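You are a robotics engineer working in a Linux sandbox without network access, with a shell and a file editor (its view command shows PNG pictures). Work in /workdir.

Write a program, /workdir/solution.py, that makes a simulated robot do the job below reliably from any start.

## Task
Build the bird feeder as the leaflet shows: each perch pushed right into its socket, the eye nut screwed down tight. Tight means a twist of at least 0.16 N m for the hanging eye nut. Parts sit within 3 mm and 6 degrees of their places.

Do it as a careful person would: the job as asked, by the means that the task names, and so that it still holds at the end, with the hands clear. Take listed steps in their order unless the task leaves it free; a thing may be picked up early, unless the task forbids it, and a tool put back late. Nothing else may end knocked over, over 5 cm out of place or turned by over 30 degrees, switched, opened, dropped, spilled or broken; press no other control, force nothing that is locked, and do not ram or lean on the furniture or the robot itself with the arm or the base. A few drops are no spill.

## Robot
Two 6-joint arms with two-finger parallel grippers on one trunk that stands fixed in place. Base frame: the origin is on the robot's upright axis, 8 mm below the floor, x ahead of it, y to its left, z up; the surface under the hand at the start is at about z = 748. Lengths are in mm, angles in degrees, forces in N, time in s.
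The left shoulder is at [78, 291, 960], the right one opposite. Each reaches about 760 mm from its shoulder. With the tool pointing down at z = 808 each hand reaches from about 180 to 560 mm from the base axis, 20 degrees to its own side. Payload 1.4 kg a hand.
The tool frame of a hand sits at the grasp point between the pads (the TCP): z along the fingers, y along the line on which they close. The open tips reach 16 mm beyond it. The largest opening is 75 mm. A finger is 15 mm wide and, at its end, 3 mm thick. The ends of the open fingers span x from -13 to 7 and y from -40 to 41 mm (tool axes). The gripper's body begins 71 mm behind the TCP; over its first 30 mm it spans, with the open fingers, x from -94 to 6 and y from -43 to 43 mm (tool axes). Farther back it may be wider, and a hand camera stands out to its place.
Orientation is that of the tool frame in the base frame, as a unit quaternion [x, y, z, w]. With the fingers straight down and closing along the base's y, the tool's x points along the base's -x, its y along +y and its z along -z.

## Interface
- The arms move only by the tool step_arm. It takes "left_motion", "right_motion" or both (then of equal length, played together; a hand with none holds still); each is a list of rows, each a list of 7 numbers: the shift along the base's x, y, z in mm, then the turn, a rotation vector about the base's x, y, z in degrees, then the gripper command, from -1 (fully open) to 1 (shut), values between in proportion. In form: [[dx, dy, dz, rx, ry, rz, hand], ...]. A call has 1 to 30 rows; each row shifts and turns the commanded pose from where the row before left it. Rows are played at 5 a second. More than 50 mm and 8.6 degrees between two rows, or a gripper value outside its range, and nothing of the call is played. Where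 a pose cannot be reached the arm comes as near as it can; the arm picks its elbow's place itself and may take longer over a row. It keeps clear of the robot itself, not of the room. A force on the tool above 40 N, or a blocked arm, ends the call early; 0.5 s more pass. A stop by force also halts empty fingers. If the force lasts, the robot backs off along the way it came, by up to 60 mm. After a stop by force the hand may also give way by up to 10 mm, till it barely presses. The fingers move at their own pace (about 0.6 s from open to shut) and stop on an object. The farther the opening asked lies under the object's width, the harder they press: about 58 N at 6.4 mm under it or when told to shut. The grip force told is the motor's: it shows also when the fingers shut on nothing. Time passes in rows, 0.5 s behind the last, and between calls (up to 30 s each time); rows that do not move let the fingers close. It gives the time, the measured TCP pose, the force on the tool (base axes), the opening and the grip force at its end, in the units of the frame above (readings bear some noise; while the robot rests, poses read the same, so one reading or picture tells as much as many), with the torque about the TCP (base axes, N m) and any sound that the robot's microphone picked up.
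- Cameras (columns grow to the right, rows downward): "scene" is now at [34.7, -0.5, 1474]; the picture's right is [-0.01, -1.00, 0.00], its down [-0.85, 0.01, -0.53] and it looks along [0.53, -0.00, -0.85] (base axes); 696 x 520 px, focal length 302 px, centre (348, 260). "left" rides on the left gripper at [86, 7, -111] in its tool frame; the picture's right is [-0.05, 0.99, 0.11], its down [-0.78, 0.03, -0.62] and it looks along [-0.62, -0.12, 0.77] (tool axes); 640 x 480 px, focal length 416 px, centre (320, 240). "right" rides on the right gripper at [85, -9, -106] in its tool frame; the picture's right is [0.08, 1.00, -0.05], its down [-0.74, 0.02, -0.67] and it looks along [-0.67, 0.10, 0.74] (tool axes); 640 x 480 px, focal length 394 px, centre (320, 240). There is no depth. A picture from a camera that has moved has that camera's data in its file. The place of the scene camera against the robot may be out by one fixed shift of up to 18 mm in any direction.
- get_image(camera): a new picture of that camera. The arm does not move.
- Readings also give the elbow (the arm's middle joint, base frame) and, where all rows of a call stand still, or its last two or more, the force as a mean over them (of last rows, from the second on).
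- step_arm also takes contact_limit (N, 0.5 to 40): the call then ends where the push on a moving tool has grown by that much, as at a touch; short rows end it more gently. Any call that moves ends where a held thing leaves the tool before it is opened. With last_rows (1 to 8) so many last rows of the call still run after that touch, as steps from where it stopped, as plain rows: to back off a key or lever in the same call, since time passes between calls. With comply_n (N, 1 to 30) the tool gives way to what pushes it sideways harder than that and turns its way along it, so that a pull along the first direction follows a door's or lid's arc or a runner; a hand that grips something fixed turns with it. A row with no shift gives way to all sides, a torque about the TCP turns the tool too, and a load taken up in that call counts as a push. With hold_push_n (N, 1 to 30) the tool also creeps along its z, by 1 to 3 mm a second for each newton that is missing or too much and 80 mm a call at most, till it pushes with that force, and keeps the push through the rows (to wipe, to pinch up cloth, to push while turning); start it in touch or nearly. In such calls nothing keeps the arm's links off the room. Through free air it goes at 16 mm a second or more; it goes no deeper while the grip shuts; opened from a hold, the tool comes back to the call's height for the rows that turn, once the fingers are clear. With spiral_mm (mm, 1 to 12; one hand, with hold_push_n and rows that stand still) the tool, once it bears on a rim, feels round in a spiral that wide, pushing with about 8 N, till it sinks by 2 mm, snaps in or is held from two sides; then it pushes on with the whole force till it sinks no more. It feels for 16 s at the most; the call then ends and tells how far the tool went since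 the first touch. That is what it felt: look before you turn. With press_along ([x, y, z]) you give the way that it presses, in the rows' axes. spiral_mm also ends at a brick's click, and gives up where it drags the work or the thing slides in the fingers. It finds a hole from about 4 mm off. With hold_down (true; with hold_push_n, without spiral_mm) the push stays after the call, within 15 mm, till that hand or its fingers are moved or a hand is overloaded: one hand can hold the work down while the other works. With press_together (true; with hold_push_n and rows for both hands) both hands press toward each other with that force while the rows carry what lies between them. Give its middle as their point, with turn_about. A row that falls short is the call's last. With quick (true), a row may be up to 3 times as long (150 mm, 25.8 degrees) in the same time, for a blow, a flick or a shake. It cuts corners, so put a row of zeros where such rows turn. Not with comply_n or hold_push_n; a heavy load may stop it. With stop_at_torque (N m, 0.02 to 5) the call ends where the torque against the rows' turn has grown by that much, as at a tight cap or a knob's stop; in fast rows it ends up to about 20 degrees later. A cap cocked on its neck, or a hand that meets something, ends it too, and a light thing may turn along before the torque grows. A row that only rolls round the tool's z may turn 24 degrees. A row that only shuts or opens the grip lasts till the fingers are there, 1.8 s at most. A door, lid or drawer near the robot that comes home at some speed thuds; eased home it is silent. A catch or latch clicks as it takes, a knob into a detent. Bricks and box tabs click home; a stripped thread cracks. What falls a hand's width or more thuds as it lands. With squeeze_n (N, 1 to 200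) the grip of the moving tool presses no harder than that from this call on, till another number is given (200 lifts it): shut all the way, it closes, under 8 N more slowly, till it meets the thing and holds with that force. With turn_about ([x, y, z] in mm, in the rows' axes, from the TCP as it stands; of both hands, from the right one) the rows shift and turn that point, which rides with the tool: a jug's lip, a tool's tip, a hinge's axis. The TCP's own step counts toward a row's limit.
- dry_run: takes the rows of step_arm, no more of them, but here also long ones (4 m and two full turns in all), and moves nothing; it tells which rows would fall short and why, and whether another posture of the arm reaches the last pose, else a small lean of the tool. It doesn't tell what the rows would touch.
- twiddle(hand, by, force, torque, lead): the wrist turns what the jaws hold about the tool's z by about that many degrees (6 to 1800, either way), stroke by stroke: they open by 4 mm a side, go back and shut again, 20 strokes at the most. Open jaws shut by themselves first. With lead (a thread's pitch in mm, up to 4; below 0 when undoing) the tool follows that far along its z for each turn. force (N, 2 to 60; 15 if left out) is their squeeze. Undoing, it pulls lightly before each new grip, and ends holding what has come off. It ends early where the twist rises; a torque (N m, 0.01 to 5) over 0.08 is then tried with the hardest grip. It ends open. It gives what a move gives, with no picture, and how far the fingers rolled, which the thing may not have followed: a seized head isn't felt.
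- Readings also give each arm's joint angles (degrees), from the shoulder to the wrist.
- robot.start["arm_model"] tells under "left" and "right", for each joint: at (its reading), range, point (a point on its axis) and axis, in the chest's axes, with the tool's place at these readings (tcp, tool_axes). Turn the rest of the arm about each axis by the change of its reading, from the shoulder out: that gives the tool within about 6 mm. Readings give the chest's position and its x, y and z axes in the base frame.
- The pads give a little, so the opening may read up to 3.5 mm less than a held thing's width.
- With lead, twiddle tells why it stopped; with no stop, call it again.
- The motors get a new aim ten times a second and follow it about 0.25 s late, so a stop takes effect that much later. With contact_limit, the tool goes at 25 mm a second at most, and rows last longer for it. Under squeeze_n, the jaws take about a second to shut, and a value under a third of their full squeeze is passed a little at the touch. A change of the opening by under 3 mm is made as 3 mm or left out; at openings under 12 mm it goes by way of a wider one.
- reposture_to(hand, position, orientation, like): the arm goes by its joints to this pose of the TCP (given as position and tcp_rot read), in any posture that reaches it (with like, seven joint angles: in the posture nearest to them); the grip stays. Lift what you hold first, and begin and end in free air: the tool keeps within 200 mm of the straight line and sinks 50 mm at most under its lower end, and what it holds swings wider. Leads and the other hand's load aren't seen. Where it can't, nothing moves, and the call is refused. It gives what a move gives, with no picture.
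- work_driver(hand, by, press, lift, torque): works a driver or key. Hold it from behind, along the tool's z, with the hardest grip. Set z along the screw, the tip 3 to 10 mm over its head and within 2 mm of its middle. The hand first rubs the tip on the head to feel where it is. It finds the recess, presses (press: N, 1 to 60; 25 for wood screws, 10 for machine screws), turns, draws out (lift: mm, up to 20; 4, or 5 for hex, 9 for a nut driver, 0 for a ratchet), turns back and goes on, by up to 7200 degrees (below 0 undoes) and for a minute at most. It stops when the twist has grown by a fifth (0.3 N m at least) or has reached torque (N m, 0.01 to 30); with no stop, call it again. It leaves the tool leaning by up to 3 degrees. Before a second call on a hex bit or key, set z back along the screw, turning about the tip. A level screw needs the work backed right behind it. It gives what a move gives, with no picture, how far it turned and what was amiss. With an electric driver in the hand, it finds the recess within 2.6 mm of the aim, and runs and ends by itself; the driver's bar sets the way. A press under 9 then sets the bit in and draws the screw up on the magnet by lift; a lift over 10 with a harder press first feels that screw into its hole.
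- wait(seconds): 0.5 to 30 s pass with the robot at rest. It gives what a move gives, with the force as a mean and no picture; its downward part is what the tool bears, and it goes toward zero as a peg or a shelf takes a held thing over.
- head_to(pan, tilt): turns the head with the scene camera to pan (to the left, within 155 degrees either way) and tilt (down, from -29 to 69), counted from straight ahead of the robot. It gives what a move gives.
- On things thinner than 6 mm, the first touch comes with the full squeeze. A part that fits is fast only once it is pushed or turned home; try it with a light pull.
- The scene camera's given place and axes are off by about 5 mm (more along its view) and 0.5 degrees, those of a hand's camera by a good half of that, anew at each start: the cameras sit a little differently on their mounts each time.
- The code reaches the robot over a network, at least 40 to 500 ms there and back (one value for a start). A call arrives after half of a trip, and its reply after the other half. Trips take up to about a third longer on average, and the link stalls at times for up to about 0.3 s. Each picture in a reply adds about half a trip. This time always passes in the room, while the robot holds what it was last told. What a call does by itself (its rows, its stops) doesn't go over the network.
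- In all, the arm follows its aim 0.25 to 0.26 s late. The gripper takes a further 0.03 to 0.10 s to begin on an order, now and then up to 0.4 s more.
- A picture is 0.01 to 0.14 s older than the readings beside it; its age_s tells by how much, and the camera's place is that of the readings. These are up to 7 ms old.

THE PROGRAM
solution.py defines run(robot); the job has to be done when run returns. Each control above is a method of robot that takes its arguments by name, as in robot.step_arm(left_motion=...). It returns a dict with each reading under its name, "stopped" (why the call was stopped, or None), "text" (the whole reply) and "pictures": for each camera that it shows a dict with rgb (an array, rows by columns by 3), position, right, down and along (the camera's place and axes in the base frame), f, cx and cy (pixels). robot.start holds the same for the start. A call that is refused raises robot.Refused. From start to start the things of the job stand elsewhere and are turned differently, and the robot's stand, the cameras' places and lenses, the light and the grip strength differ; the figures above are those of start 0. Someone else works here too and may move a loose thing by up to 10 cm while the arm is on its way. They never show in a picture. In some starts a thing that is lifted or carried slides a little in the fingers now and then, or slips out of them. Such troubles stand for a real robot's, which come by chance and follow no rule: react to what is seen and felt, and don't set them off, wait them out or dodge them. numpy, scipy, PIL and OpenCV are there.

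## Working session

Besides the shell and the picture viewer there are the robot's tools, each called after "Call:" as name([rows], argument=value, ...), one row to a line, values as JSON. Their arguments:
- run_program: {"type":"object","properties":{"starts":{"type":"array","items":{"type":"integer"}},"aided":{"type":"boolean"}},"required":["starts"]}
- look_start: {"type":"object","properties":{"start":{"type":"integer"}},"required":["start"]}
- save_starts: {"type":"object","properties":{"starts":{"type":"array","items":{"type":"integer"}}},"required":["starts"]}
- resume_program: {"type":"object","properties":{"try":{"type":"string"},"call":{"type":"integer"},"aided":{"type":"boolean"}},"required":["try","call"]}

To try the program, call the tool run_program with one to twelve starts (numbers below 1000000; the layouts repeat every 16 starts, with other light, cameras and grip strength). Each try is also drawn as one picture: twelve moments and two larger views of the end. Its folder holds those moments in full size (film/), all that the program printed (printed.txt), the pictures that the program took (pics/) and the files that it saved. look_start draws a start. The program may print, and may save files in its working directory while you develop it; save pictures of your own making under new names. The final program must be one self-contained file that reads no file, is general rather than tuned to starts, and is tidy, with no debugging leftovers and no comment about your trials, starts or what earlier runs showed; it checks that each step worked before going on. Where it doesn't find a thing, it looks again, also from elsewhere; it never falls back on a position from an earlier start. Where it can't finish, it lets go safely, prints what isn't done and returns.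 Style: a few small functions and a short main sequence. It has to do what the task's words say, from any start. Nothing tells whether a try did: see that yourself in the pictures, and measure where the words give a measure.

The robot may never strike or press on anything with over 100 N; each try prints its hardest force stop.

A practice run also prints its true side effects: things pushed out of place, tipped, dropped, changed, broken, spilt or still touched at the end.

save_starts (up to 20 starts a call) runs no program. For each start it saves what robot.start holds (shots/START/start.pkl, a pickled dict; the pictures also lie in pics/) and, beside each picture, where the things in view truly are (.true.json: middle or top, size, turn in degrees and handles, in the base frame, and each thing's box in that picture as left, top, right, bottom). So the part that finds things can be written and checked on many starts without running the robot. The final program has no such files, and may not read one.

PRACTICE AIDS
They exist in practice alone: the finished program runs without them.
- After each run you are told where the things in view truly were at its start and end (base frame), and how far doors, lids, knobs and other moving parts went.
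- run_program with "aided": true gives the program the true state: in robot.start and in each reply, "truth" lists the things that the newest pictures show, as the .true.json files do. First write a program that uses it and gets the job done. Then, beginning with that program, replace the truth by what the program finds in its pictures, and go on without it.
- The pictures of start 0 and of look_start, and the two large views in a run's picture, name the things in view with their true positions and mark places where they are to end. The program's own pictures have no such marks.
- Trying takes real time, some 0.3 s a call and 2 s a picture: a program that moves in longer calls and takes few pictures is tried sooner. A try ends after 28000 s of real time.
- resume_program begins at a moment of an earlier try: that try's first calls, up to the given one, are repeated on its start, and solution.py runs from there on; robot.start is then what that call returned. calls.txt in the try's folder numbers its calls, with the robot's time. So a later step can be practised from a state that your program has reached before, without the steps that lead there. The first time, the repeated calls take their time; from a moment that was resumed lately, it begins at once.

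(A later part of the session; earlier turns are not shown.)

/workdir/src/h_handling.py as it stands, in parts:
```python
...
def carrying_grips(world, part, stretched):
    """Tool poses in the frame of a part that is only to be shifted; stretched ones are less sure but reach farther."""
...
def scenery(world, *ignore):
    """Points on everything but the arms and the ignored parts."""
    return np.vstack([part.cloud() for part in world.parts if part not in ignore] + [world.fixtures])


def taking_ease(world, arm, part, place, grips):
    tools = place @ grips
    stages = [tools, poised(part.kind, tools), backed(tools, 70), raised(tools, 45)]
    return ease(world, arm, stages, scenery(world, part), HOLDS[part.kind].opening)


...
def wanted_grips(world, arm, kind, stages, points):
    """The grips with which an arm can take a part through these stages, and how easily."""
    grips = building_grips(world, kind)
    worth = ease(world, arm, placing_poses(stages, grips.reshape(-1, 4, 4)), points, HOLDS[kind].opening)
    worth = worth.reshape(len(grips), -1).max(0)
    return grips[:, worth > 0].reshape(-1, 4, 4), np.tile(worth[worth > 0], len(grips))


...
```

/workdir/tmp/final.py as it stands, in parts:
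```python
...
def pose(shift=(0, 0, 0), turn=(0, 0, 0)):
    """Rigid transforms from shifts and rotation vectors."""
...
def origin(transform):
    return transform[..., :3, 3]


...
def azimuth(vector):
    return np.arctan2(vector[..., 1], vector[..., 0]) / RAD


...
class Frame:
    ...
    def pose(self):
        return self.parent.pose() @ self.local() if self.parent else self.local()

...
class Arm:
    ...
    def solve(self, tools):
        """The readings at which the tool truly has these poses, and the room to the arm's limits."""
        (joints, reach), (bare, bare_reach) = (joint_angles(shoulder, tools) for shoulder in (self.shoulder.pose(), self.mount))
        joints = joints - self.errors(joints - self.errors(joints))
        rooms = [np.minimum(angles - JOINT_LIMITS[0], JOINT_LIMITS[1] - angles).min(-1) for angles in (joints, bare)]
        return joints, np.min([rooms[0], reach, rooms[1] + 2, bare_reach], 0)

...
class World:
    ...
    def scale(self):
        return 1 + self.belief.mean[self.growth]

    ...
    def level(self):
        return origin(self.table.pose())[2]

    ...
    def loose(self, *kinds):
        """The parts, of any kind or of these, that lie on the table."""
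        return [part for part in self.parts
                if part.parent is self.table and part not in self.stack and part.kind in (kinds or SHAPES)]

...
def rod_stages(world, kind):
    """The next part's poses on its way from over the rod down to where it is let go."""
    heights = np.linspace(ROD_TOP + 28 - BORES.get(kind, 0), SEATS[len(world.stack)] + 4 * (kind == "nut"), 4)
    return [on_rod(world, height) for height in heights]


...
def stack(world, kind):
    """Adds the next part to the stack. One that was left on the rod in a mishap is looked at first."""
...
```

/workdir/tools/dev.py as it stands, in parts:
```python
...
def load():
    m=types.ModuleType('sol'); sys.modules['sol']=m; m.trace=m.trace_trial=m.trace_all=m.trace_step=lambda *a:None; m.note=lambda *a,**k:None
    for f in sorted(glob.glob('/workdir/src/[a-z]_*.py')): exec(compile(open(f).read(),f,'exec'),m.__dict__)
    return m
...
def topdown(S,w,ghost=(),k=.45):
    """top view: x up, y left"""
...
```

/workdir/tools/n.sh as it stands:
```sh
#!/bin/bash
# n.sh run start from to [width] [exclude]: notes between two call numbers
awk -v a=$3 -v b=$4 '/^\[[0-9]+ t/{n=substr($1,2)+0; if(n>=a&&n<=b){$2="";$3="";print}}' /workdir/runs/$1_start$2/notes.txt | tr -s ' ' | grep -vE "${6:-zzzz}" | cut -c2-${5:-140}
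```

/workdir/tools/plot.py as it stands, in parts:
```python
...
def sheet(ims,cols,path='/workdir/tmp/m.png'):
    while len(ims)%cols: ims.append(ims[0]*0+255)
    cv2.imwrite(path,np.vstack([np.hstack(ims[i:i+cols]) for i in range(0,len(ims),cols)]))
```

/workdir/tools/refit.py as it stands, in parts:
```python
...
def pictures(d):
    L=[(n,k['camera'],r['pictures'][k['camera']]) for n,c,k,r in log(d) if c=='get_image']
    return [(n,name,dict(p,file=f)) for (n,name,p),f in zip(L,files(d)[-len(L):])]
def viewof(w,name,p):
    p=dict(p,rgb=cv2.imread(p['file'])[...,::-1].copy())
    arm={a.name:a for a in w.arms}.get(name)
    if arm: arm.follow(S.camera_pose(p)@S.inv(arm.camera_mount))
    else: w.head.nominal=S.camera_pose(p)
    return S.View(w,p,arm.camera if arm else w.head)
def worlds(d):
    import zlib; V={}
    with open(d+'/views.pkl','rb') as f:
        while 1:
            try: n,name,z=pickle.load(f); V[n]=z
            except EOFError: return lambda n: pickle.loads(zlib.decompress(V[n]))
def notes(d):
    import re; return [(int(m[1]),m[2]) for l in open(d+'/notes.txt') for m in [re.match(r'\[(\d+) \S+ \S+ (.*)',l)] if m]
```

Call:
run_program(starts=[48,49,50,51,52,53,55,56,59,60,62,63], aided=true)

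```text
start 48: the program ran to its end; ended at 1565 s after 750 calls; force stops 0; side effects: none; picture: runs/039_start48/film.png
truly, at the start (base frame, mm): feeder base middle [489.0, 36.0, 872.0], turned -95.0 degrees; seed cone middle [506.0, 286.0, 766.0], turned -88.0 degrees; port ring middle [655.0, 134.0, 777.0], turned 169.0 degrees; wooden perch middle [252.0, -49.0, 765.0], turned 51.0 degrees; wooden perch middle [282.0, -73.0, 765.0], turned 56.0 degrees; seed tube middle [401.0, 169.0, 773.0], turned -105.0 degrees; port ring middle [740.0, 235.0, 777.0], turned 173.0 degrees; wooden perch middle [311.0, -97.0, 765.0], turned 56.0 degrees; wooden perch middle [341.0, -120.0, 765.0], turned -129.0 degrees; seed tube middle [605.0, 255.0, 773.0], turned -61.0 degrees; tube lid middle [260.0, -266.0, 760.0], turned -158.0 degrees; rain roof middle [444.0, -171.0, 766.0], turned -118.0 degrees; hanging eye nut middle [365.0, -301.0, 756.0], turned 71.0 degrees; perch rest middle [297.0, -85.0, 756.0], turned -129.0 degrees
truly, at the end (base frame, mm): feeder base middle [491.0, 37.0, 872.0], turned -98.0 degrees; port ring middle [491.0, 36.0, 782.0], turned 77.0 degrees; wooden perch middle [506.0, 98.0, 768.0], turned 77.0 degrees; wooden perch middle [477.0, -27.0, 768.0], turned 77.0 degrees; seed tube middle [491.0, 36.0, 829.0], turned -148.0 degrees; port ring middle [490.0, 37.0, 876.0], turned 76.0 degrees; wooden perch middle [475.0, -25.0, 862.0], turned 76.0 degrees; wooden perch middle [506.0, 99.0, 862.0], turned -104.0 degrees; rain roof middle [491.0, 37.0, 965.0], turned -108.0 degrees; hanging eye nut middle [492.0, 37.0, 1005.0], turned 26.0 degrees
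The feeder is built.

start 49: the program ran to its end; ended at 1048 s after 550 calls; force stops 0; side effects: none; picture: runs/039_start49/film.png
truly, at the start (base frame, mm): feeder base middle [434.0, 95.0, 861.0], turned -92.0 degrees; seed cone middle [541.0, 338.0, 759.0], turned 156.0 degrees; port ring middle [755.0, 127.0, 770.0], turned 33.0 degrees; wooden perch middle [308.0, -173.0, 758.0], turned 52.0 degrees; wooden perch middle [338.0, -197.0, 758.0], turned -128.0 degrees; seed tube middle [554.0, -6.0, 767.0], turned -105.0 degrees; port ring middle [677.0, 252.0, 770.0], turned 76.0 degrees; wooden perch middle [368.0, -220.0, 758.0], turned -128.0 degrees; wooden perch middle [398.0, -244.0, 758.0], turned -128.0 degrees; seed tube middle [661.0, 48.0, 767.0], turned 75.0 degrees; tube lid middle [248.0, -391.0, 754.0], turned -1.0 degrees; rain roof middle [537.0, -166.0, 760.0], turned -12.0 degrees; hanging eye nut middle [493.0, -286.0, 750.0], turned 129.0 degrees; perch rest middle [353.0, -208.0, 750.0], turned -128.0 degrees
truly, at the end (base frame, mm): feeder base middle [432.0, 95.0, 861.0], turned -92.0 degrees; port ring middle [432.0, 94.0, 865.0], turned 100.0 degrees; wooden perch middle [423.0, 155.0, 761.0], turned 98.0 degrees; wooden perch middle [421.0, 155.0, 851.0], turned -81.0 degrees; seed tube middle [432.0, 95.0, 820.0], turned -67.0 degrees; port ring middle [432.0, 95.0, 775.0], turned 99.0 degrees; wooden perch middle [443.0, 35.0, 851.0], turned -79.0 degrees; wooden perch middle [441.0, 35.0, 761.0], turned -82.0 degrees; rain roof middle [431.0, 94.0, 950.0], turned 18.0 degrees; hanging eye nut middle [493.0, -286.0, 750.0], turned 129.0 degrees
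Gave up at eye nut: there is no way to shift the nut. Not done: eye nut, tightening the nut, checking perch 1, checking perch 2, checking perch 3, checking perch 4

start 50: the program ran to its end; ended at 1021 s after 620 calls; force stops 0; side effects: none; picture: runs/039_start50/film.png
truly, at the start (base frame, mm): feeder base middle [492.0, 113.0, 861.0], turned 3.0 degrees; seed cone middle [430.0, 407.0, 757.0], turned -165.0 degrees; port ring middle [544.0, 505.0, 768.0], turned 66.0 degrees; wooden perch middle [431.0, -48.0, 755.0], turned 104.0 degrees; wooden perch middle [465.0, -30.0, 755.0], turned 99.0 degrees; seed tube middle [367.0, 202.0, 764.0], turned -98.0 degrees; port ring middle [575.0, 369.0, 768.0], turned -57.0 degrees; wooden perch middle [498.0, -12.0, 754.0], turned 88.0 degrees; wooden perch middle [537.0, -19.0, 755.0], turned 99.0 degrees; tube lid middle [471.0, 269.0, 751.0], turned 9.0 degrees; rain roof middle [638.0, -26.0, 757.0], turned -87.0 degrees; hanging eye nut middle [574.0, -158.0, 747.0], turned -18.0 degrees; perch rest middle [483.0, -28.0, 747.0], turned -81.0 degrees
truly, at the end (base frame, mm): feeder base middle [492.0, 113.0, 861.0], turned 3.0 degrees; seed cone middle [430.0, 407.0, 757.0], turned -165.0 degrees; port ring middle [544.0, 505.0, 768.0], turned 66.0 degrees; wooden perch middle [431.0, -48.0, 755.0], turned 104.0 degrees; wooden perch middle [465.0, -30.0, 755.0], turned 99.0 degrees; seed tube middle [367.0, 202.0, 764.0], turned -98.0 degrees; port ring middle [575.0, 369.0, 768.0], turned -57.0 degrees; wooden perch middle [498.0, -12.0, 754.0], turned 88.0 degrees; wooden perch middle [537.0, -19.0, 755.0], turned 99.0 degrees; seed tube middle [563.0, -261.0, 764.0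], turned -146.0 degrees; tube lid middle [471.0, 269.0, 751.0], turned 9.0 degrees; rain roof middle [638.0, -26.0, 757.0], turned -87.0 degrees; hanging eye nut middle [574.0, -158.0, 747.0], turned -18.0 degrees
Gave up at finding the parts: a tube is nowhere to be seen. Not done: finding the parts, mapping the table, making room round the base, cone, lower ring, first perch, second perch, lower tube, upper ring, third perch, fourth perch, lining up the perches, upper tube, lid, roof, eye nut, tightening the nut, checking perch 1, checking perch 2, checking perch 3, checking perch 4

start 51: the program ran to its end; ended at 1675 s after 732 calls; force stops 0; side effects: none; picture: runs/039_start51/film.png
truly, at the start (base frame, mm): feeder base middle [528.0, 56.0, 877.0], turned 102.0 degrees; seed cone middle [348.0, 401.0, 766.0], turned 148.0 degrees; wooden perch middle [415.0, -125.0, 763.0], turned -93.0 degrees; wooden perch middle [452.0, -127.0, 763.0], turned 87.0 degrees; seed tube middle [483.0, 235.0, 774.0], turned 26.0 degrees; port ring middle [490.0, 419.0, 778.0], turned 49.0 degrees; wooden perch middle [489.0, -129.0, 763.0], turned -93.0 degrees; wooden perch middle [527.0, -131.0, 763.0], turned -91.0 degrees; seed tube middle [445.0, 526.0, 774.0], turned -17.0 degrees; tube lid middle [607.0, -241.0, 760.0], turned -165.0 degrees; rain roof middle [435.0, -279.0, 767.0], turned 172.0 degrees; hanging eye nut middle [601.0, -124.0, 756.0], turned -21.0 degrees; perch rest middle [471.0, -128.0, 755.0], turned -93.0 degrees
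truly, at the end (base frame, mm): feeder base middle [529.0, 57.0, 877.0], turned 101.0 degrees; port ring middle [528.0, 57.0, 783.0], turned -81.0 degrees; wooden perch middle [517.0, 123.0, 866.0], turned -81.0 degrees; wooden perch middle [517.0, 123.0, 768.0], turned 100.0 degrees; seed tube middle [527.0, 57.0, 832.0], turned 14.0 degrees; port ring middle [527.0, 58.0, 882.0], turned -81.0 degrees; wooden perch middle [537.0, -9.0, 866.0], turned -83.0 degrees; wooden perch middle [538.0, -9.0, 768.0], turned -81.0 degrees; rain roof middle [528.0, 57.0, 974.0], turned -97.0 degrees; hanging eye nut middle [529.0, 57.0, 1016.0], turned -65.0 degrees
The feeder is built.

start 52: the program ran to its end; ended at 1472 s after 739 calls; force stops 0; side effects: none; picture: runs/039_start52/film.png
truly, at the start (base frame, mm): feeder base middle [366.0, 108.0, 860.0], turned 155.0 degrees; seed cone middle [290.0, 362.0, 759.0], turned -154.0 degrees; port ring middle [401.0, 233.0, 770.0], turned 10.0 degrees; wooden perch middle [289.0, -93.0, 758.0], turned -91.0 degrees; wooden perch middle [327.0, -93.0, 758.0], turned 90.0 degrees; seed tube middle [410.0, 338.0, 766.0], turned -41.0 degrees; port ring middle [543.0, 163.0, 770.0], turned -8.0 degrees; wooden perch middle [366.0, -93.0, 758.0], turned 90.0 degrees; wooden perch middle [405.0, -93.0, 758.0], turned -90.0 degrees; seed tube middle [378.0, 466.0, 766.0], turned -98.0 degrees; tube lid middle [334.0, -221.0, 753.0], turned -171.0 degrees; rain roof middle [551.0, -13.0, 759.0], turned 153.0 degrees; hanging eye nut middle [498.0, -200.0, 749.0], turned 50.0 degrees; perch rest middle [347.0, -93.0, 750.0], turned -90.0 degrees
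truly, at the end (base frame, mm): feeder base middle [372.0, 117.0, 860.0], turned 137.0 degrees; seed cone middle [372.0, 118.0, 762.0], turned 158.0 degrees; port ring middle [371.0, 117.0, 774.0], turned -56.0 degrees; wooden perch middle [337.0, 169.0, 760.0], turned -55.0 degrees; wooden perch middle [337.0, 169.0, 851.0], turned 124.0 degrees; seed tube middle [371.0, 118.0, 819.0], turned -89.0 degrees; port ring middle [371.0, 118.0, 865.0], turned -56.0 degrees; wooden perch middle [405.0, 66.0, 760.0], turned 124.0 degrees; wooden perch middle [406.0, 67.0, 851.0], turned -56.0 degrees; rain roof middle [371.0, 118.0, 950.0], turned -126.0 degrees; hanging eye nut middle [372.0, 117.0, 988.0], turned -53.0 degrees
  return _methods._mean(a, axis=axis, dtype=dtype,
  ret = ret.dtype.type(ret / rcount)
The feeder is built.

start 53: the program ran to its end; ended at 1476 s after 725 calls; force stops 0; side effects: none; picture: runs/039_start53/film.png
truly, at the start (base frame, mm): feeder base middle [456.0, -102.0, 863.0], turned 160.0 degrees; seed cone middle [420.0, 133.0, 754.0], turned -34.0 degrees; port ring middle [641.0, 149.0, 766.0], turned -70.0 degrees; wooden perch middle [374.0, -235.0, 753.0], turned 83.0 degrees; wooden perch middle [408.0, -240.0, 753.0], turned -101.0 degrees; seed tube middle [577.0, 6.0, 762.0], turned 85.0 degrees; port ring middle [702.0, -70.0, 766.0], turned 54.0 degrees; wooden perch middle [442.0, -244.0, 753.0], turned 83.0 degrees; wooden perch middle [476.0, -249.0, 753.0], turned 86.0 degrees; seed tube middle [454.0, 275.0, 762.0], turned -53.0 degrees; tube lid middle [640.0, -408.0, 748.0], turned -140.0 degrees; rain roof middle [621.0, -209.0, 755.0], turned -7.0 degrees; hanging eye nut middle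 [508.0, -394.0, 744.0], turned -52.0 degrees; perch rest middle [425.0, -242.0, 744.0], turned -97.0 degrees
truly, at the end (base frame, mm): feeder base middle [456.0, -103.0, 863.0], turned 159.0 degrees; port ring middle [455.0, -103.0, 868.0], turned -81.0 degrees; wooden perch middle [446.0, -38.0, 756.0], turned 98.0 degrees; wooden perch middle [444.0, -38.0, 853.0], turned -80.0 degrees; seed tube middle [455.0, -103.0, 820.0], turned 131.0 degrees; port ring middle [455.0, -103.0, 771.0], turned 99.0 degrees; wooden perch middle [465.0, -169.0, 756.0], turned 98.0 degrees; wooden perch middle [465.0, -168.0, 853.0], turned 98.0 degrees; rain roof middle [456.0, -103.0, 960.0], turned -40.0 degrees; hanging eye nut middle [456.0, -103.0, 1001.0], turned 86.0 degrees
The feeder is built.

start 55: the program ran to its end; ended at 1431 s after 654 calls; force stops 0; side effects: none; picture: runs/039_start55/film.png
truly, at the start (base frame, mm): feeder base middle [504.0, -155.0, 858.0], turned -117.0 degrees; seed cone middle [341.0, -185.0, 756.0], turned -103.0 degrees; port ring middle [480.0, 238.0, 768.0], turned -62.0 degrees; wooden perch middle [336.0, -286.0, 756.0], turned 77.0 degrees; wooden perch middle [369.0, -294.0, 756.0], turned 77.0 degrees; seed tube middle [692.0, -189.0, 764.0], turned 159.0 degrees; port ring middle [686.0, 80.0, 768.0], turned 63.0 degrees; wooden perch middle [402.0, -301.0, 756.0], turned 74.0 degrees; wooden perch middle [435.0, -309.0, 756.0], turned 77.0 degrees; seed tube middle [487.0, 59.0, 764.0], turned 119.0 degrees; tube lid middle [536.0, -495.0, 751.0], turned 65.0 degrees; rain roof middle [583.0, -313.0, 757.0], turned 179.0 degrees; hanging eye nut middle [380.0, -392.0, 747.0], turned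 102.0 degrees; perch rest middle [385.0, -298.0, 748.0], turned -103.0 degrees
truly, at the end (base frame, mm): feeder base middle [516.0, -154.0, 858.0], turned -120.0 degrees; port ring middle [515.0, -155.0, 862.0], turned -112.0 degrees; wooden perch middle [540.0, -98.0, 758.0], turned 67.0 degrees; wooden perch middle [492.0, -211.0, 849.0], turned 67.0 degrees; seed tube middle [515.0, -155.0, 817.0], turned -178.0 degrees; port ring middle [516.0, -155.0, 772.0], turned 67.0 degrees; wooden perch middle [538.0, -97.0, 848.0], turned 69.0 degrees; wooden perch middle [492.0, -211.0, 758.0], turned 68.0 degrees; rain roof middle [516.0, -154.0, 948.0], turned 160.0 degrees; hanging eye nut middle [582.0, 124.0, 749.0], turned 95.0 degrees
Gave up at eye nut: there is no way to shift the nut. Not done: eye nut, tightening the nut, checking perch 1, checking perch 2, checking perch 3, checking perch 4

start 56: the program ran to its end; ended at 517 s after 255 calls; force stops 0; side effects: none; picture: runs/039_start56/film.png
truly, at the start (base frame, mm): feeder base middle [534.0, -105.0, 878.0], turned -14.0 degrees; seed cone middle [387.0, 74.0, 767.0], turned -107.0 degrees; port ring middle [477.0, 95.0, 779.0], turned -38.0 degrees; wooden perch middle [327.0, -226.0, 765.0], turned 76.0 degrees; wooden perch middle [360.0, -235.0, 765.0], turned 76.0 degrees; seed tube middle [725.0, 28.0, 775.0], turned 140.0 degrees; port ring middle [523.0, 262.0, 779.0], turned 159.0 degrees; wooden perch middle [393.0, -243.0, 765.0], turned -107.0 degrees; wooden perch middle [426.0, -251.0, 765.0], turned 76.0 degrees; seed tube middle [477.0, 389.0, 775.0], turned -90.0 degrees; tube lid middle [321.0, -405.0, 761.0], turned -110.0 degrees; rain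 roof middle [562.0, -343.0, 767.0], turned -88.0 degrees; hanging eye nut middle [432.0, -337.0, 757.0], turned 95.0 degrees; perch rest middle [376.0, -239.0, 756.0], turned -104.0 degrees
truly, at the end (base frame, mm): feeder base middle [534.0, -105.0, 878.0], turned -14.0 degrees; port ring middle [533.0, -105.0, 784.0], turned -102.0 degrees; wooden perch middle [546.0, -39.0, 769.0], turned 79.0 degrees; wooden perch middle [367.0, -232.0, 765.0], turned 77.0 degrees; seed tube middle [725.0, 28.0, 775.0], turned 140.0 degrees; port ring middle [523.0, 262.0, 779.0], turned 159.0 degrees; wooden perch middle [400.0, -241.0, 765.0], turned -105.0 degrees; wooden perch middle [519.0, -171.0, 769.0], turned 77.0 degrees; seed tube middle [477.0, 389.0, 775.0], turned -90.0 degrees; tube lid middle [321.0, -405.0, 761.0], turned -110.0 degrees; rain roof middle [562.0, -343.0, 767.0], turned -88.0 degrees; hanging eye nut middle [432.0, -337.0, 757.0], turned 95.0 degrees
Gave up at lower tube: there is no way to shift the tube. Not done: lower tube, upper ring, third perch, fourth perch, lining up the perches, upper tube, lid, roof, eye nut, tightening the nut, checking perch 1, checking perch 2, checking perch 3, checking perch 4

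start 59: the program ran to its end; ended at 1408 s after 670 calls; force stops 0; side effects: none; picture: runs/039_start59/film.png
truly, at the start (base frame, mm): feeder base middle [592.0, 36.0, 853.0], turned -116.0 degrees; seed cone middle [345.0, -221.0, 748.0], turned 104.0 degrees; port ring middle [468.0, 162.0, 759.0], turned -27.0 degrees; wooden perch middle [366.0, -126.0, 747.0], turned 101.0 degrees; wooden perch middle [400.0, -119.0, 747.0], turned 101.0 degrees; seed tube middle [401.0, 297.0, 755.0], turned -80.0 degrees; port ring middle [509.0, 246.0, 759.0], turned -24.0 degrees; wooden perch middle [434.0, -113.0, 747.0], turned 101.0 degrees; wooden perch middle [468.0, -106.0, 747.0], turned -79.0 degrees; seed tube middle [438.0, 425.0, 755.0], turned -137.0 degrees; tube lid middle [682.0, 179.0, 743.0], turned -58.0 degrees; rain roof middle [605.0, -208.0, 749.0], turned -137.0 degrees; hanging eye nut middle [440.0, -309.0, 739.0], turned -7.0 degrees; perch rest middle [417.0, -116.0, 739.0], turned -79.0 degrees
truly, at the end (base frame, mm): feeder base middle [593.0, 34.0, 853.0], turned -116.0 degrees; port ring middle [592.0, 35.0, 764.0], turned -70.0 degrees; wooden perch middle [712.0, 129.0, 735.0], turned 24.0 degrees; wooden perch middle [571.0, 95.0, 750.0], turned 110.0 degrees; seed tube middle [592.0, 34.0, 811.0], turned -94.0 degrees; port ring middle [592.0, 34.0, 857.0], turned -71.0 degrees; wooden perch middle [613.0, -25.0, 750.0], turned 108.0 degrees; wooden perch middle [613.0, -26.0, 843.0], turned -70.0 degrees; seed tube middle [438.0, 425.0, 755.0], turned -137.0 degrees; tube lid middle [682.0, 179.0, 743.0], turned -58.0 degrees; rain roof middle [605.0, -208.0, 749.0], turned -137.0 degrees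; hanging eye nut middle [440.0, -309.0, 739.0], turned -7.0 degrees
Gave up at fourth perch: there is no way to shift the perch. Not done: fourth perch, lining up the perches, upper tube, lid, roof, eye nut, tightening the nut, checking perch 1, checking perch 2, checking perch 3, checking perch 4

start 60: the program ran to its end; ended at 1919 s after 879 calls; force stops 0; side effects: none; picture: runs/039_start60/film.png
truly, at the start (base frame, mm): feeder base middle [472.0, -67.0, 874.0], turned -117.0 degrees; seed cone middle [639.0, 38.0, 764.0], turned -149.0 degrees; port ring middle [626.0, 244.0, 776.0], turned -101.0 degrees; wooden perch middle [432.0, -201.0, 761.0], turned -86.0 degrees; wooden perch middle [466.0, -199.0, 761.0], turned 94.0 degrees; seed tube middle [637.0, 409.0, 771.0], turned 160.0 degrees; port ring middle [467.0, 163.0, 776.0], turned 177.0 degrees; wooden perch middle [499.0, -196.0, 761.0], turned 94.0 degrees; wooden perch middle [533.0, -194.0, 761.0], turned -86.0 degrees; seed tube middle [512.0, 351.0, 771.0], turned -175.0 degrees; tube lid middle [653.0, -122.0, 758.0], turned -39.0 degrees; rain roof middle [757.0, -324.0, 764.0], turned -11.0 degrees; hanging eye nut middle [546.0, -346.0, 754.0], turned -6.0 degrees; perch rest middle [483.0, -198.0, 752.0], turned -86.0 degrees
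truly, at the end (base frame, mm): feeder base middle [482.0, -68.0, 874.0], turned -127.0 degrees; port ring middle [481.0, -66.0, 879.0], turned -127.0 degrees; wooden perch middle [441.0, -120.0, 766.0], turned -128.0 degrees; wooden perch middle [521.0, -13.0, 863.0], turned -127.0 degrees; port ring middle [481.0, -68.0, 781.0], turned -127.0 degrees; wooden perch middle [521.0, -14.0, 766.0], turned -126.0 degrees; wooden perch middle [440.0, -119.0, 864.0], turned -128.0 degrees; seed tube middle [480.0, -67.0, 830.0], turned 53.0 degrees; rain roof middle [482.0, -68.0, 971.0], turned 39.0 degrees; hanging eye nut middle [482.0, -68.0, 1013.0], turned -60.0 degrees
The feeder is built.

start 62: the program ran to its end; ended at 1218 s after 594 calls; force stops 0; side effects: none; picture: runs/039_start62/film.png
truly, at the start (base frame, mm): feeder base middle [490.0, 263.0, 867.0], turned -67.0 degrees; seed cone middle [475.0, -114.0, 762.0], turned 105.0 degrees; port ring middle [292.0, 247.0, 773.0], turned -77.0 degrees; wooden perch middle [314.0, -20.0, 761.0], turned -71.0 degrees; wooden perch middle [348.0, -8.0, 761.0], turned -71.0 degrees; seed tube middle [370.0, 437.0, 769.0], turned 140.0 degrees; port ring middle [461.0, 500.0, 773.0], turned -22.0 degrees; wooden perch middle [382.0, 3.0, 761.0], turned -71.0 degrees; wooden perch middle [415.0, 15.0, 761.0], turned -70.0 degrees; seed tube middle [297.0, 604.0, 769.0], turned -28.0 degrees; tube lid middle [262.0, 469.0, 756.0], turned 97.0 degrees; rain roof middle [556.0, 93.0, 762.0], turned 3.0 degrees; hanging eye nut middle [583.0, -87.0, 752.0], turned 167.0 degrees; perch rest middle [365.0, -3.0, 752.0], turned -71.0 degrees
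truly, at the end (base frame, mm): feeder base middle [490.0, 262.0, 867.0], turned -67.0 degrees; port ring middle [489.0, 262.0, 778.0], turned -89.0 degrees; wooden perch middle [488.0, 325.0, 857.0], turned -89.0 degrees; wooden perch middle [488.0, 326.0, 764.0], turned -89.0 degrees; seed tube middle [488.0, 262.0, 825.0], turned 96.0 degrees; port ring middle [489.0, 262.0, 872.0], turned -90.0 degrees; wooden perch middle [490.0, 199.0, 764.0], turned -88.0 degrees; wooden perch middle [489.0, 198.0, 857.0], turned 90.0 degrees; seed tube middle [489.0, 262.0, 918.0], turned -56.0 degrees; rain roof middle [491.0, 262.0, 960.0], turned -40.0 degrees; hanging eye nut middle [583.0, -87.0, 752.0], turned 167.0 degrees
Gave up at eye nut: there is no way to shift the nut. Not done: eye nut, tightening the nut, checking perch 1, checking perch 2, checking perch 3, checking perch 4

start 63: the program ran to its end; ended at 1741 s after 753 calls; force stops 0; side effects: none; picture: runs/039_start63/film.png
truly, at the start (base frame, mm): feeder base middle [578.0, 270.0, 875.0], turned 103.0 degrees; seed cone middle [288.0, 269.0, 763.0], turned -51.0 degrees; port ring middle [420.0, 440.0, 775.0], turned 159.0 degrees; wooden perch middle [387.0, 16.0, 762.0], turned 130.0 degrees; wooden perch middle [415.0, 39.0, 762.0], turned 132.0 degrees; seed tube middle [265.0, 435.0, 771.0], turned 163.0 degrees; port ring middle [459.0, 575.0, 775.0], turned 44.0 degrees; wooden perch middle [442.0, 62.0, 762.0], turned 130.0 degrees; wooden perch middle [469.0, 85.0, 762.0], turned 134.0 degrees; seed tube middle [417.0, 234.0, 771.0], turned -5.0 degrees; tube lid middle [271.0, 569.0, 758.0], turned 4.0 degrees; rain roof middle [471.0, -133.0, 764.0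], turned 51.0 degrees; hanging eye nut middle [578.0, 49.0, 753.0], turned 168.0 degrees; perch rest middle [428.0, 51.0, 753.0], turned -50.0 degrees
truly, at the end (base frame, mm): feeder base middle [524.0, 200.0, 875.0], turned 84.0 degrees; port ring middle [523.0, 200.0, 781.0], turned 72.0 degrees; wooden perch middle [503.0, 136.0, 864.0], turned -107.0 degrees; wooden perch middle [544.0, 264.0, 765.0], turned 71.0 degrees; seed tube middle [524.0, 199.0, 929.0], turned 50.0 degrees; port ring middle [523.0, 200.0, 879.0], turned -107.0 degrees; wooden perch middle [503.0, 136.0, 765.0], turned -108.0 degrees; wooden perch middle [543.0, 264.0, 864.0], turned 72.0 degrees; seed tube middle [523.0, 200.0, 830.0], turned -32.0 degrees; rain roof middle [524.0, 199.0, 973.0], turned -20.0 degrees; hanging eye nut middle [524.0, 200.0, 1015.0], turned -160.0 degrees
The feeder is built.
```

```bash
cd /workdir; for s in 48 49 50 51 52 53 55 56 59 60 62 63; do echo "== $s"; grep -E "TROUBLE|RELAY|LINE|ROOM|Error|DRAG|LOST|REFUSED" runs/039_start$s/notes.txt | sed -E 's/ t[0-9]+ w[0-9]+//' | tr -s ' ' | cut -c1-150 | awk '{k=$0; sub(/^\[[0-9]+\]/,"",k); if(k!=p) print; p=k}'; done
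```

```text
== 48
[30] ROOM -37.5 1.0 755.63
[30] LINE 80 [0 1 0 0 0 0 0 2 4 3 4 0 0 0 0 0 0 0]
[249] TROUBLE the jaws missed the ring
[510] RELAY nut 6.15 right [ 320. -190. 768.] 4.03 35
== 49
[30] ROOM -33.5 0.97 745.2
[30] LINE 100 [0 1 0 0 0 0 2 4 7 7 7 7 5 3 0 0 0 1]
[226] RELAY ring 35.98 left [580. 90. 743.92] -1.97 9
[490] TROUBLE there is no way to shift the nut
== 50
[68] LOST tube 0.37 0.56 [745.84 -14.43 743.66]
[90] TROUBLE a tube is nowhere to be seen
[159] LOST tube 0.36 0.56 [747.59 -13.99 743.5 ]
[181] TROUBLE a tube is nowhere to be seen
[248] LOST tube 0.36 0.57 [747.22 -15.34 743.44]
[256] LOST tube 0.39 0.55 [747.64 -14.79 743.45]
[320] LOST tube 0.36 0.55 [746.75 -15.11 743.35]
[342] TROUBLE a tube is nowhere to be seen
[500] LOST tube 0.33 0.57 [748.6 -16.54 743.3 ]
[502] LOST tube 0.39 0.56 [744.77 -15.97 743.3 ]
[524] TROUBLE a tube is nowhere to be seen
[591] LOST tube 0.36 0.58 [746.34 -17.2 743.16]
[615] TROUBLE a tube is nowhere to be seen
== 51
[30] ROOM 0.5 1.04 748.41
[30] LINE 100 [0 0 0 0 0 0 0 4 4 4 6 5 3 0 0 0 0 1]
[406] TROUBLE the lid is not where it was
[485] RELAY nut 6.71 right [410. 280. 762.56] -19.35 23
== 52
[30] ROOM -7.0 0.97 740.75
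[30] LINE 140 [0 0 0 0 0 0 0 0 0 0 0 0 0 0 3 1 0 0]
[365] TROUBLE a perch is not home
[521] RELAY nut 5.36 left [310. 370. 752.74] 28.39 42
== 53
[30] ROOM -8.0 1.03 737.49
[30] LINE 100 [0 2 0 0 0 1 2 3 2 1 3 4 0 0 0 0 1 1]
[362] TROUBLE the jaws missed the perch
[523] RELAY nut 6.3 right [470. 160. 750.63] -39.4 40
== 55
[29] LOST perch 0.29 0 [ 443.44 -254.5 754.64]
[30] ROOM -17.0 0.97 741.3
[30] LINE 70 [0 0 0 0 0 0 4 5 2 0 1 0 0 0 0 0 0 1]
[196] TROUBLE a perch cannot be made out and has to be felt for
[514] TROUBLE the roof is not on its seat
[529] RELAY nut 5.24 right [ 550. -390. 755.59] -29.59 46
[540] TROUBLE the right arm is held back
[559] RELAY nut 5.11 left [460. 60. 755.69] 159.39 37
[569] TROUBLE the left arm is held back
[581] RELAY nut 4.56 right [440. 70. 755.97] -34.91 82
[591] TROUBLE the jaws missed the nut
[602] RELAY nut 5.04 right [500. 10. 756.01] -49.24 32
[613] TROUBLE the right arm is held back
[634] RELAY nut 5.37 left [ 360. -150. 756.07] 10.23 60
[638] TROUBLE the nut is not where it was
[649] TROUBLE there is no way to shift the nut
== 56
[25] LOST roof 0.93 0 [ 575.89 -339.16 755.27]
[30] ROOM -17.0 1.06 753.44
[30] LINE 80 [0 0 0 0 0 1 4 3 6 5 1 0 0 0 0 0 1 0]
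[195] TROUBLE there is no way to shift the tube
[200] LOST perch 0.11 0.64 [ 407.52 -233.68 769.93]
[204] LOST perch 0.13 0.68 [ 374.13 -226.04 769.99]
[206] TROUBLE there is no way to shift the tube
== 59
[30] ROOM -7.0 1.0 737.5
[30] LINE 110 [0 0 0 0 0 0 0 0 0 2 1 2 1 0 0 0 0 0]
[441] TROUBLE a move ended early (stopped in row 13 (left hand): the arm was blocked (arm near the other arm); the commanded pose is now the measured 
[572] TROUBLE a perch cannot be made out and has to be felt for
[594] TROUBLE the jaws missed the perch
[643] TROUBLE there is no way to shift the perch
== 60
[30] ROOM -0.5 1.05 745.5
[30] LINE 60 [0 1 0 0 0 2 2 2 0 0 1 0 0 0 0 0 1 0]
[227] RELAY perch 8.22 right [490. 130. 746.62] 40.0 23
[428] RELAY perch 11.73 right [540. 80. 745.41] 14.28 20
[854] TROUBLE there is no room to push a perch in
== 62
[30] ROOM 9.5 1.0 744.73
[30] LINE 90 [0 0 0 0 0 0 0 0 0 5 4 3 3 1 0 0 0 0]
[59] RELAY ring 36.19 right [420. 130. 743.79] 15.24 9
[182] TROUBLE the jaws missed the ring
[534] TROUBLE there is no way to shift the nut
== 63
[30] ROOM 8.0 1.06 746.9
[30] LINE 0 [0 0 0 0 0 0 0 0 0 0 0 0 0 0 0 0 0 0]
[30] DRAG [-40. -80. 0.] 15.1 left
[44] LINE 90 [0 0 1 0 0 0 0 0 2 5 1 0 2 1 0 0 0 0]
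[44] RELAY cone 21.82 left [520. -10. 746.67] 97.55 9
[119] TROUBLE the cone is not on its seat
[454] TROUBLE the tube is not where it was
[565] RELAY nut 6.78 right [320. 230. 759.29] -178.08 23
```

```bash
cd /workdir && export OMP_NUM_THREADS=1 PYTHONPATH=$PYTHONPATH:/workdir && cat > tools/ns.py <<'E'
"""why no way to shift: python tools/ns.py run_start checkpoint kind"""
import sys,pickle,time; sys.path.insert(0,'/workdir/tools'); import dev,numpy as np,cv2,plot
np.set_printoptions(suppress=True,linewidth=200,precision=1); S=dev.load(); ims=[]
for spec in sys.argv[1:]:
    d,ck,kind=spec.split(':'); w=pickle.load(open(f'/workdir/runs/{d}/ck_{ck}.pkl','rb'))[0]
    base=w.stack[0]; part=min(w.loose(kind),key=lambda p:S.norm(S.origin(p.pose())-S.origin(base.pose())))
    print(spec,S.origin(part.pose()),'yaw',S.azimuth(part.pose()[:3,0]).round(),'level',w.level.round(1),'scale',w.scale.round(3))
    stages,points=S.rod_stages(w,kind),S.scenery(w,part)
    wanted={a:S.wanted_grips(w,a,kind,stages,points) for a in w.arms}
    for a in w.arms:
        print(' ',a.name,'offs',w.belief.mean[a.offsets],'sh',w.belief.mean[a.shoulder.index],'wanted',len(wanted[a][0]),np.unique(wanted[a][1]),'range',S.norm((S.origin(part.pose())-S.origin(a.mount))[:2]).round())
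        for st in (False,True):
            g=S.carrying_grips(w,part,st); sc=S.taking_ease(w,a,part,part.pose(),g); room=a.solve(part.pose()@g)[1]
            print('    stretched',st,'n>0',(sc>0).sum(),'max',sc.max().round(1),'room max',room.max().round(1))
    ims.append(dev.topdown(S,w))
plot.sheet(ims,2)
E
python tools/ns.py 039_start49:roof:nut 039_start62:roof:nut 039_start56:second_perch:tube 039_start55:roof:nut
```

```text
039_start49:roof:nut [ 485.7 -308.3  757.6] yaw 134.0 level 745.4 scale 0.964
  left offs [ 0.3  0.5 -0.5  0.   0.8  0.4] sh [ 3.1 -5.1  2.2  0.  -0.9  0.1] wanted 108 [12.6 12.8 12.8] range 742.0
    stretched False n>0 0 max -218.6 room max -205.5
    stretched True n>0 0 max -55.8 room max -51.4
  right offs [ 0.5  0.   0.3 -0.4  1.9 -2.7] sh [ 6.1 -2.7  3.8  0.1 -0.7  0.2] wanted 108 [12.8] range 426.0
    stretched False n>0 0 max -1.3 room max 63.0
    stretched True n>0 0 max -0.3 room max 67.5
039_start62:roof:nut [ 577.9 -116.2  757.4] yaw 172.0 level 745.6 scale 0.999
  left offs [-0.1 -0.2  0.2 -0.  -2.2  1.8] sh [ -5.4 -14.6   1.3  -0.   -0.4  -0. ] wanted 108 [12.6 12.8 12.8] range 664.0
    stretched False n>0 0 max -63.6 room max -57.6
    stretched True n>0 0 max -1.8 room max 29.3
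  right offs [ 0.8  0.1  0.3 -0.6  1.9  4.5] sh [ -3.5 -11.9   0.9  -0.2  -1.    0.3] wanted 36 [12.5] range 550.0
    stretched False n>0 0 max -1.0 room max 40.5
    stretched True n>0 0 max -0.3 room max 66.4
039_start56:second_perch:tube [742.3  30.4 753.3] yaw -0.0 level 753.2 scale 1.055
  left offs [-0.9 -0.6 -0.2 -4.9 -1.5 -2.2] sh [-1.5 11.2  8.4 -0.2  0.3 -0.3] wanted 72 [ 4.8 12.4] range 734.0
    stretched False n>0 0 max -3.1 room max -0.1
    stretched True n>0 0 max -3.4 room max 9.4
  right offs [-0.8  0.3 -0.1 -2.7 -0.7  2.9] sh [ 1.2  7.3  6.8 -0.2 -0.6 -0.3] wanted 144 [ 1.3  5.9 10.7 12.8] range 758.0
    stretched False n>0 0 max -21.2 room max -18.2
    stretched True n>0 0 max -12.7 room max -9.4
039_start55:roof:nut [ 351.6 -396.   754.7] yaw 102.0 level 742.2 scale 0.966
  left offs [-0.4  0.1  0.4  1.6  0.6  2.5] sh [11.   4.1  0.1 -0.2 -0.8 -0.2] wanted 108 [12.8] range 755.0
    stretched False n>0 0 max -217.4 room max -207.1
    stretched True n>0 0 max -64.3 room max -60.6
  right offs [-0.3  0.3 -0.5  0.2  1.2 -1.4] sh [-7.7  7.   0.3  0.  -0.8 -0.1] wanted 108 [12.7 12.8] range 307.0
    stretched False n>0 0 max -0.0 room max 57.3
    stretched True n>0 4 max 1.1 room max 56.9
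```

View /workdir/tmp/m.png

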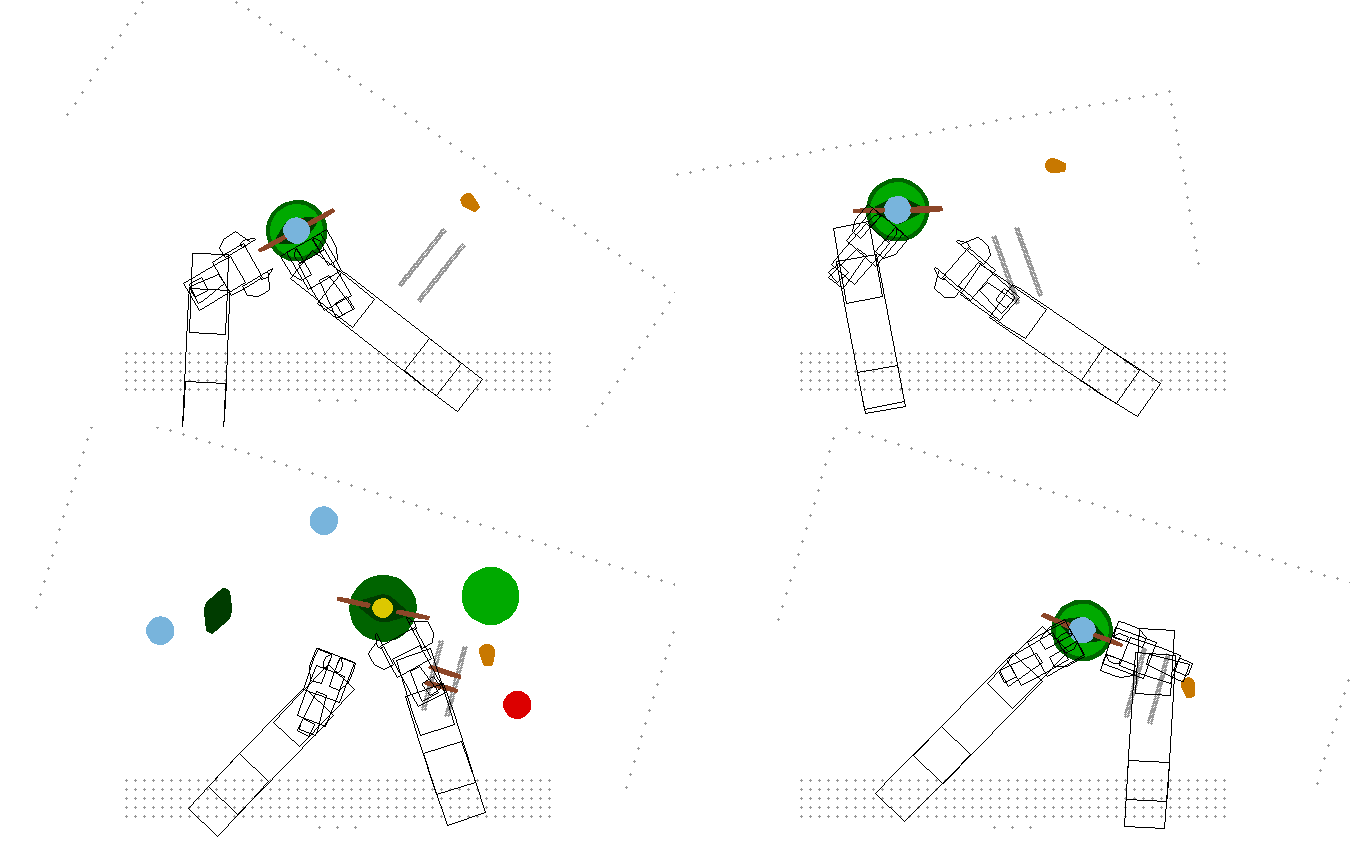

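```bash
cd /workdir && export OMP_NUM_THREADS=1 PYTHONPATH=$PYTHONPATH:/workdir && cat > tmp/ns2.py <<'E'
import sys; sys.path.insert(0,'/workdir/tools'); from refit import *
for d in sorted(glob.glob('/workdir/runs/03[69]_*')):
    if not os.path.exists(d+'/ck_roof.pkl'): continue
    W=worlds(d); N=notes(d); w0=pickle.load(open(d+'/ck_roof.pkl','rb'))[0]
    def st(w):
        p=w.loose('nut')[0]; T=p.pose(); return np.array([(T[2,3]-w.level)/w.scale,np.degrees(np.arccos(T[2,2])),np.degrees(np.arcsin(T[2,0]))])
    out=f'{d[-11:]} {st(w0)}'
    for n,t in N:
        if t.startswith('grip nut'):
            v=max(int(u.split()[0][4:]) for m,u in N if m<=n and u.strip().startswith('look'))
            w=W(v); name,p=[(b,c) for a,b,c in pictures(d) if a==v][0]; S.fit(viewof(w,name,p),w.loose('nut')[0]); out+=f' | {st(w)} {t.split()[2]}'
    print(out)
E
python tmp/ns2.py; tools/n.sh 039 55 520 545 150
```

```text
036_start21 [ 13.78 106.    -2.01] | [ 13.78 105.95  -2.05] 19.5 | [ 13.33 106.35   2.1 ] 19.5
036_start22 [ 13.69 105.98   0.93] | [ 13.73 106.07   0.26] 41.2 | [ 14.15 105.43  -2.14] 18.2
036_start27 [ 13.71 106.78  -1.58] | [ 13.77 106.85  -1.58] 18.8
036_start28 [ 13.51 107.88  -3.75] | [ 13.55 108.11  -4.52] 19.9
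036_start29 [ 13.97 106.27   0.75] | [ 14.   106.4    0.79] 20.0
036_start30 [ 13.7  105.4    0.83] | [ 13.75 105.53   0.81] 19.3 | [ 14.02 106.81   0.04] 18.9
036_start41 [ 13.62 106.1   -0.67] | [ 13.63 106.18  -0.86] 18.6
039_start48 [ 13.87 105.87  -0.1 ] | [ 13.78 105.77  -0.15] 18.8 | [ 13.56 106.95  -2.54] 19.0
039_start49 [ 12.63 103.97   2.37]
039_start51 [ 13.73 105.73   0.12] | [ 13.78 105.78   0.44] 19.8 | [ 13.02 106.61   0.49] 19.8
039_start52 [ 13.86 106.22   1.08] | [ 13.85 106.17   0.67] 18.1 | [ 13.78 106.7    0.93] 18.1
039_start53 [ 13.85 105.71  -0.17] | [ 13.84 105.73   0.12] 19.7 | [ 13.44 106.47   0.44] 19.7
039_start55 [ 12.98 104.21   0.5 ] | [ 13.05 104.47   0.35] 18.3 | [ 13.03 105.92   1.31] 62.3 | [ 13.36 103.23   8.67] 41.2
039_start60 [ 14.26 106.48  -0.62] | [ 14.24 106.7   -1.2 ] 19.8
039_start62 [ 11.83 102.45   0.95]
039_start63 [ 13.85 105.95  -0.22] | [ 13.88 106.03  -0.21] 20.0 | [ 13.06 106.85   1.6 ] 19.8
521 look519 scene base:.61/0 roof:.44/14! ring:.62/1 ring:.85/0 perch:.69/0 perch:.75/0 perch:.61/7 nut:.89/0 tube:.89/0 perch:.58/4
521 look521 scene base:.59/0 ring:.52/1 tube:.79/1 ring:.85/0 base:.62/0 ring:.62/1 tube:.87/7 ring:.87/1 base:.61/0 ring:.58/2 tube:.85/6 ring:.83/4
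521 seek base [0.69 0.75 0.72]
523 look521 scene base:.59/0 roof:.34/18! ring:.62/1! ring:.86/0 perch:.67/0 perch:.81/2 perch:.65/10 nut:.92/0 tube:.80/0 perch:.69/1
523 look523 scene base:.64/0 ring:.59/0 tube:.77/0 ring:.79/0 base:.67/0 ring:.66/0 tube:.80/10 ring:.86/1 base:.76/0 ring:.68/0 tube:.74/4 ring:.85/
523 seek base [0.7 0.75 0.76]
525 look523 scene base:.62/0 roof:.45/11! ring:.57/0 ring:.80/0 perch:.80/0 perch:.75/1 perch:.50/0 nut:.75/0 tube:.80/10 perch:.73/2
525 stand by -60.0 190 20 0.85
526 stand by 70.0 240 20 0.77
529 look528 left base:.39/0! ring:.24/20! tube:.32/1! base:.42/0! ring:.24/20! tube:.32/1! base:.42/0! ring:.37/23! tube:.43/9!
529 look529 right base:.56/10! ring:.64/4 tube:.84/4 base:.56/1 ring:.65/2 tube:.83/4 base:.56/10! ring:.62/1 tube:.82/7
529 seek base [0.25 0.34 0.24]
529 look528 left roof:.28/41! roof:.96/6
529 look529 right roof:.32/12! roof:.96/6
529 seek roof [0. 0.96] WIDE
529 PLACED roof [-0.2 -0.16 -2.1 ] 0.09 -89.19
529 CHECKPOINT roof call 529
529 STEP eye nut
529 RELAY nut 5.24 right [ 550. -390. 755.59] -29.59 46
532 look531 right base:.81/2 nut:.77/2
532 settle [-0.02 0.81 -0.48 -0.11 -0. -0.01]
534 look533 right nut:.83/3
534 settle [ 0.75 0.49 -0.45 -0.15 -0.13 -0.05]
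537 grip nut 18.3 [ 2.02 -0.11 0.04 -0.07 -0.46 -0.33]
539 LAG [-10.7 2.27 20.41 0.24 2.07 -0.08]
540 TROUBLE the right arm is held back
```

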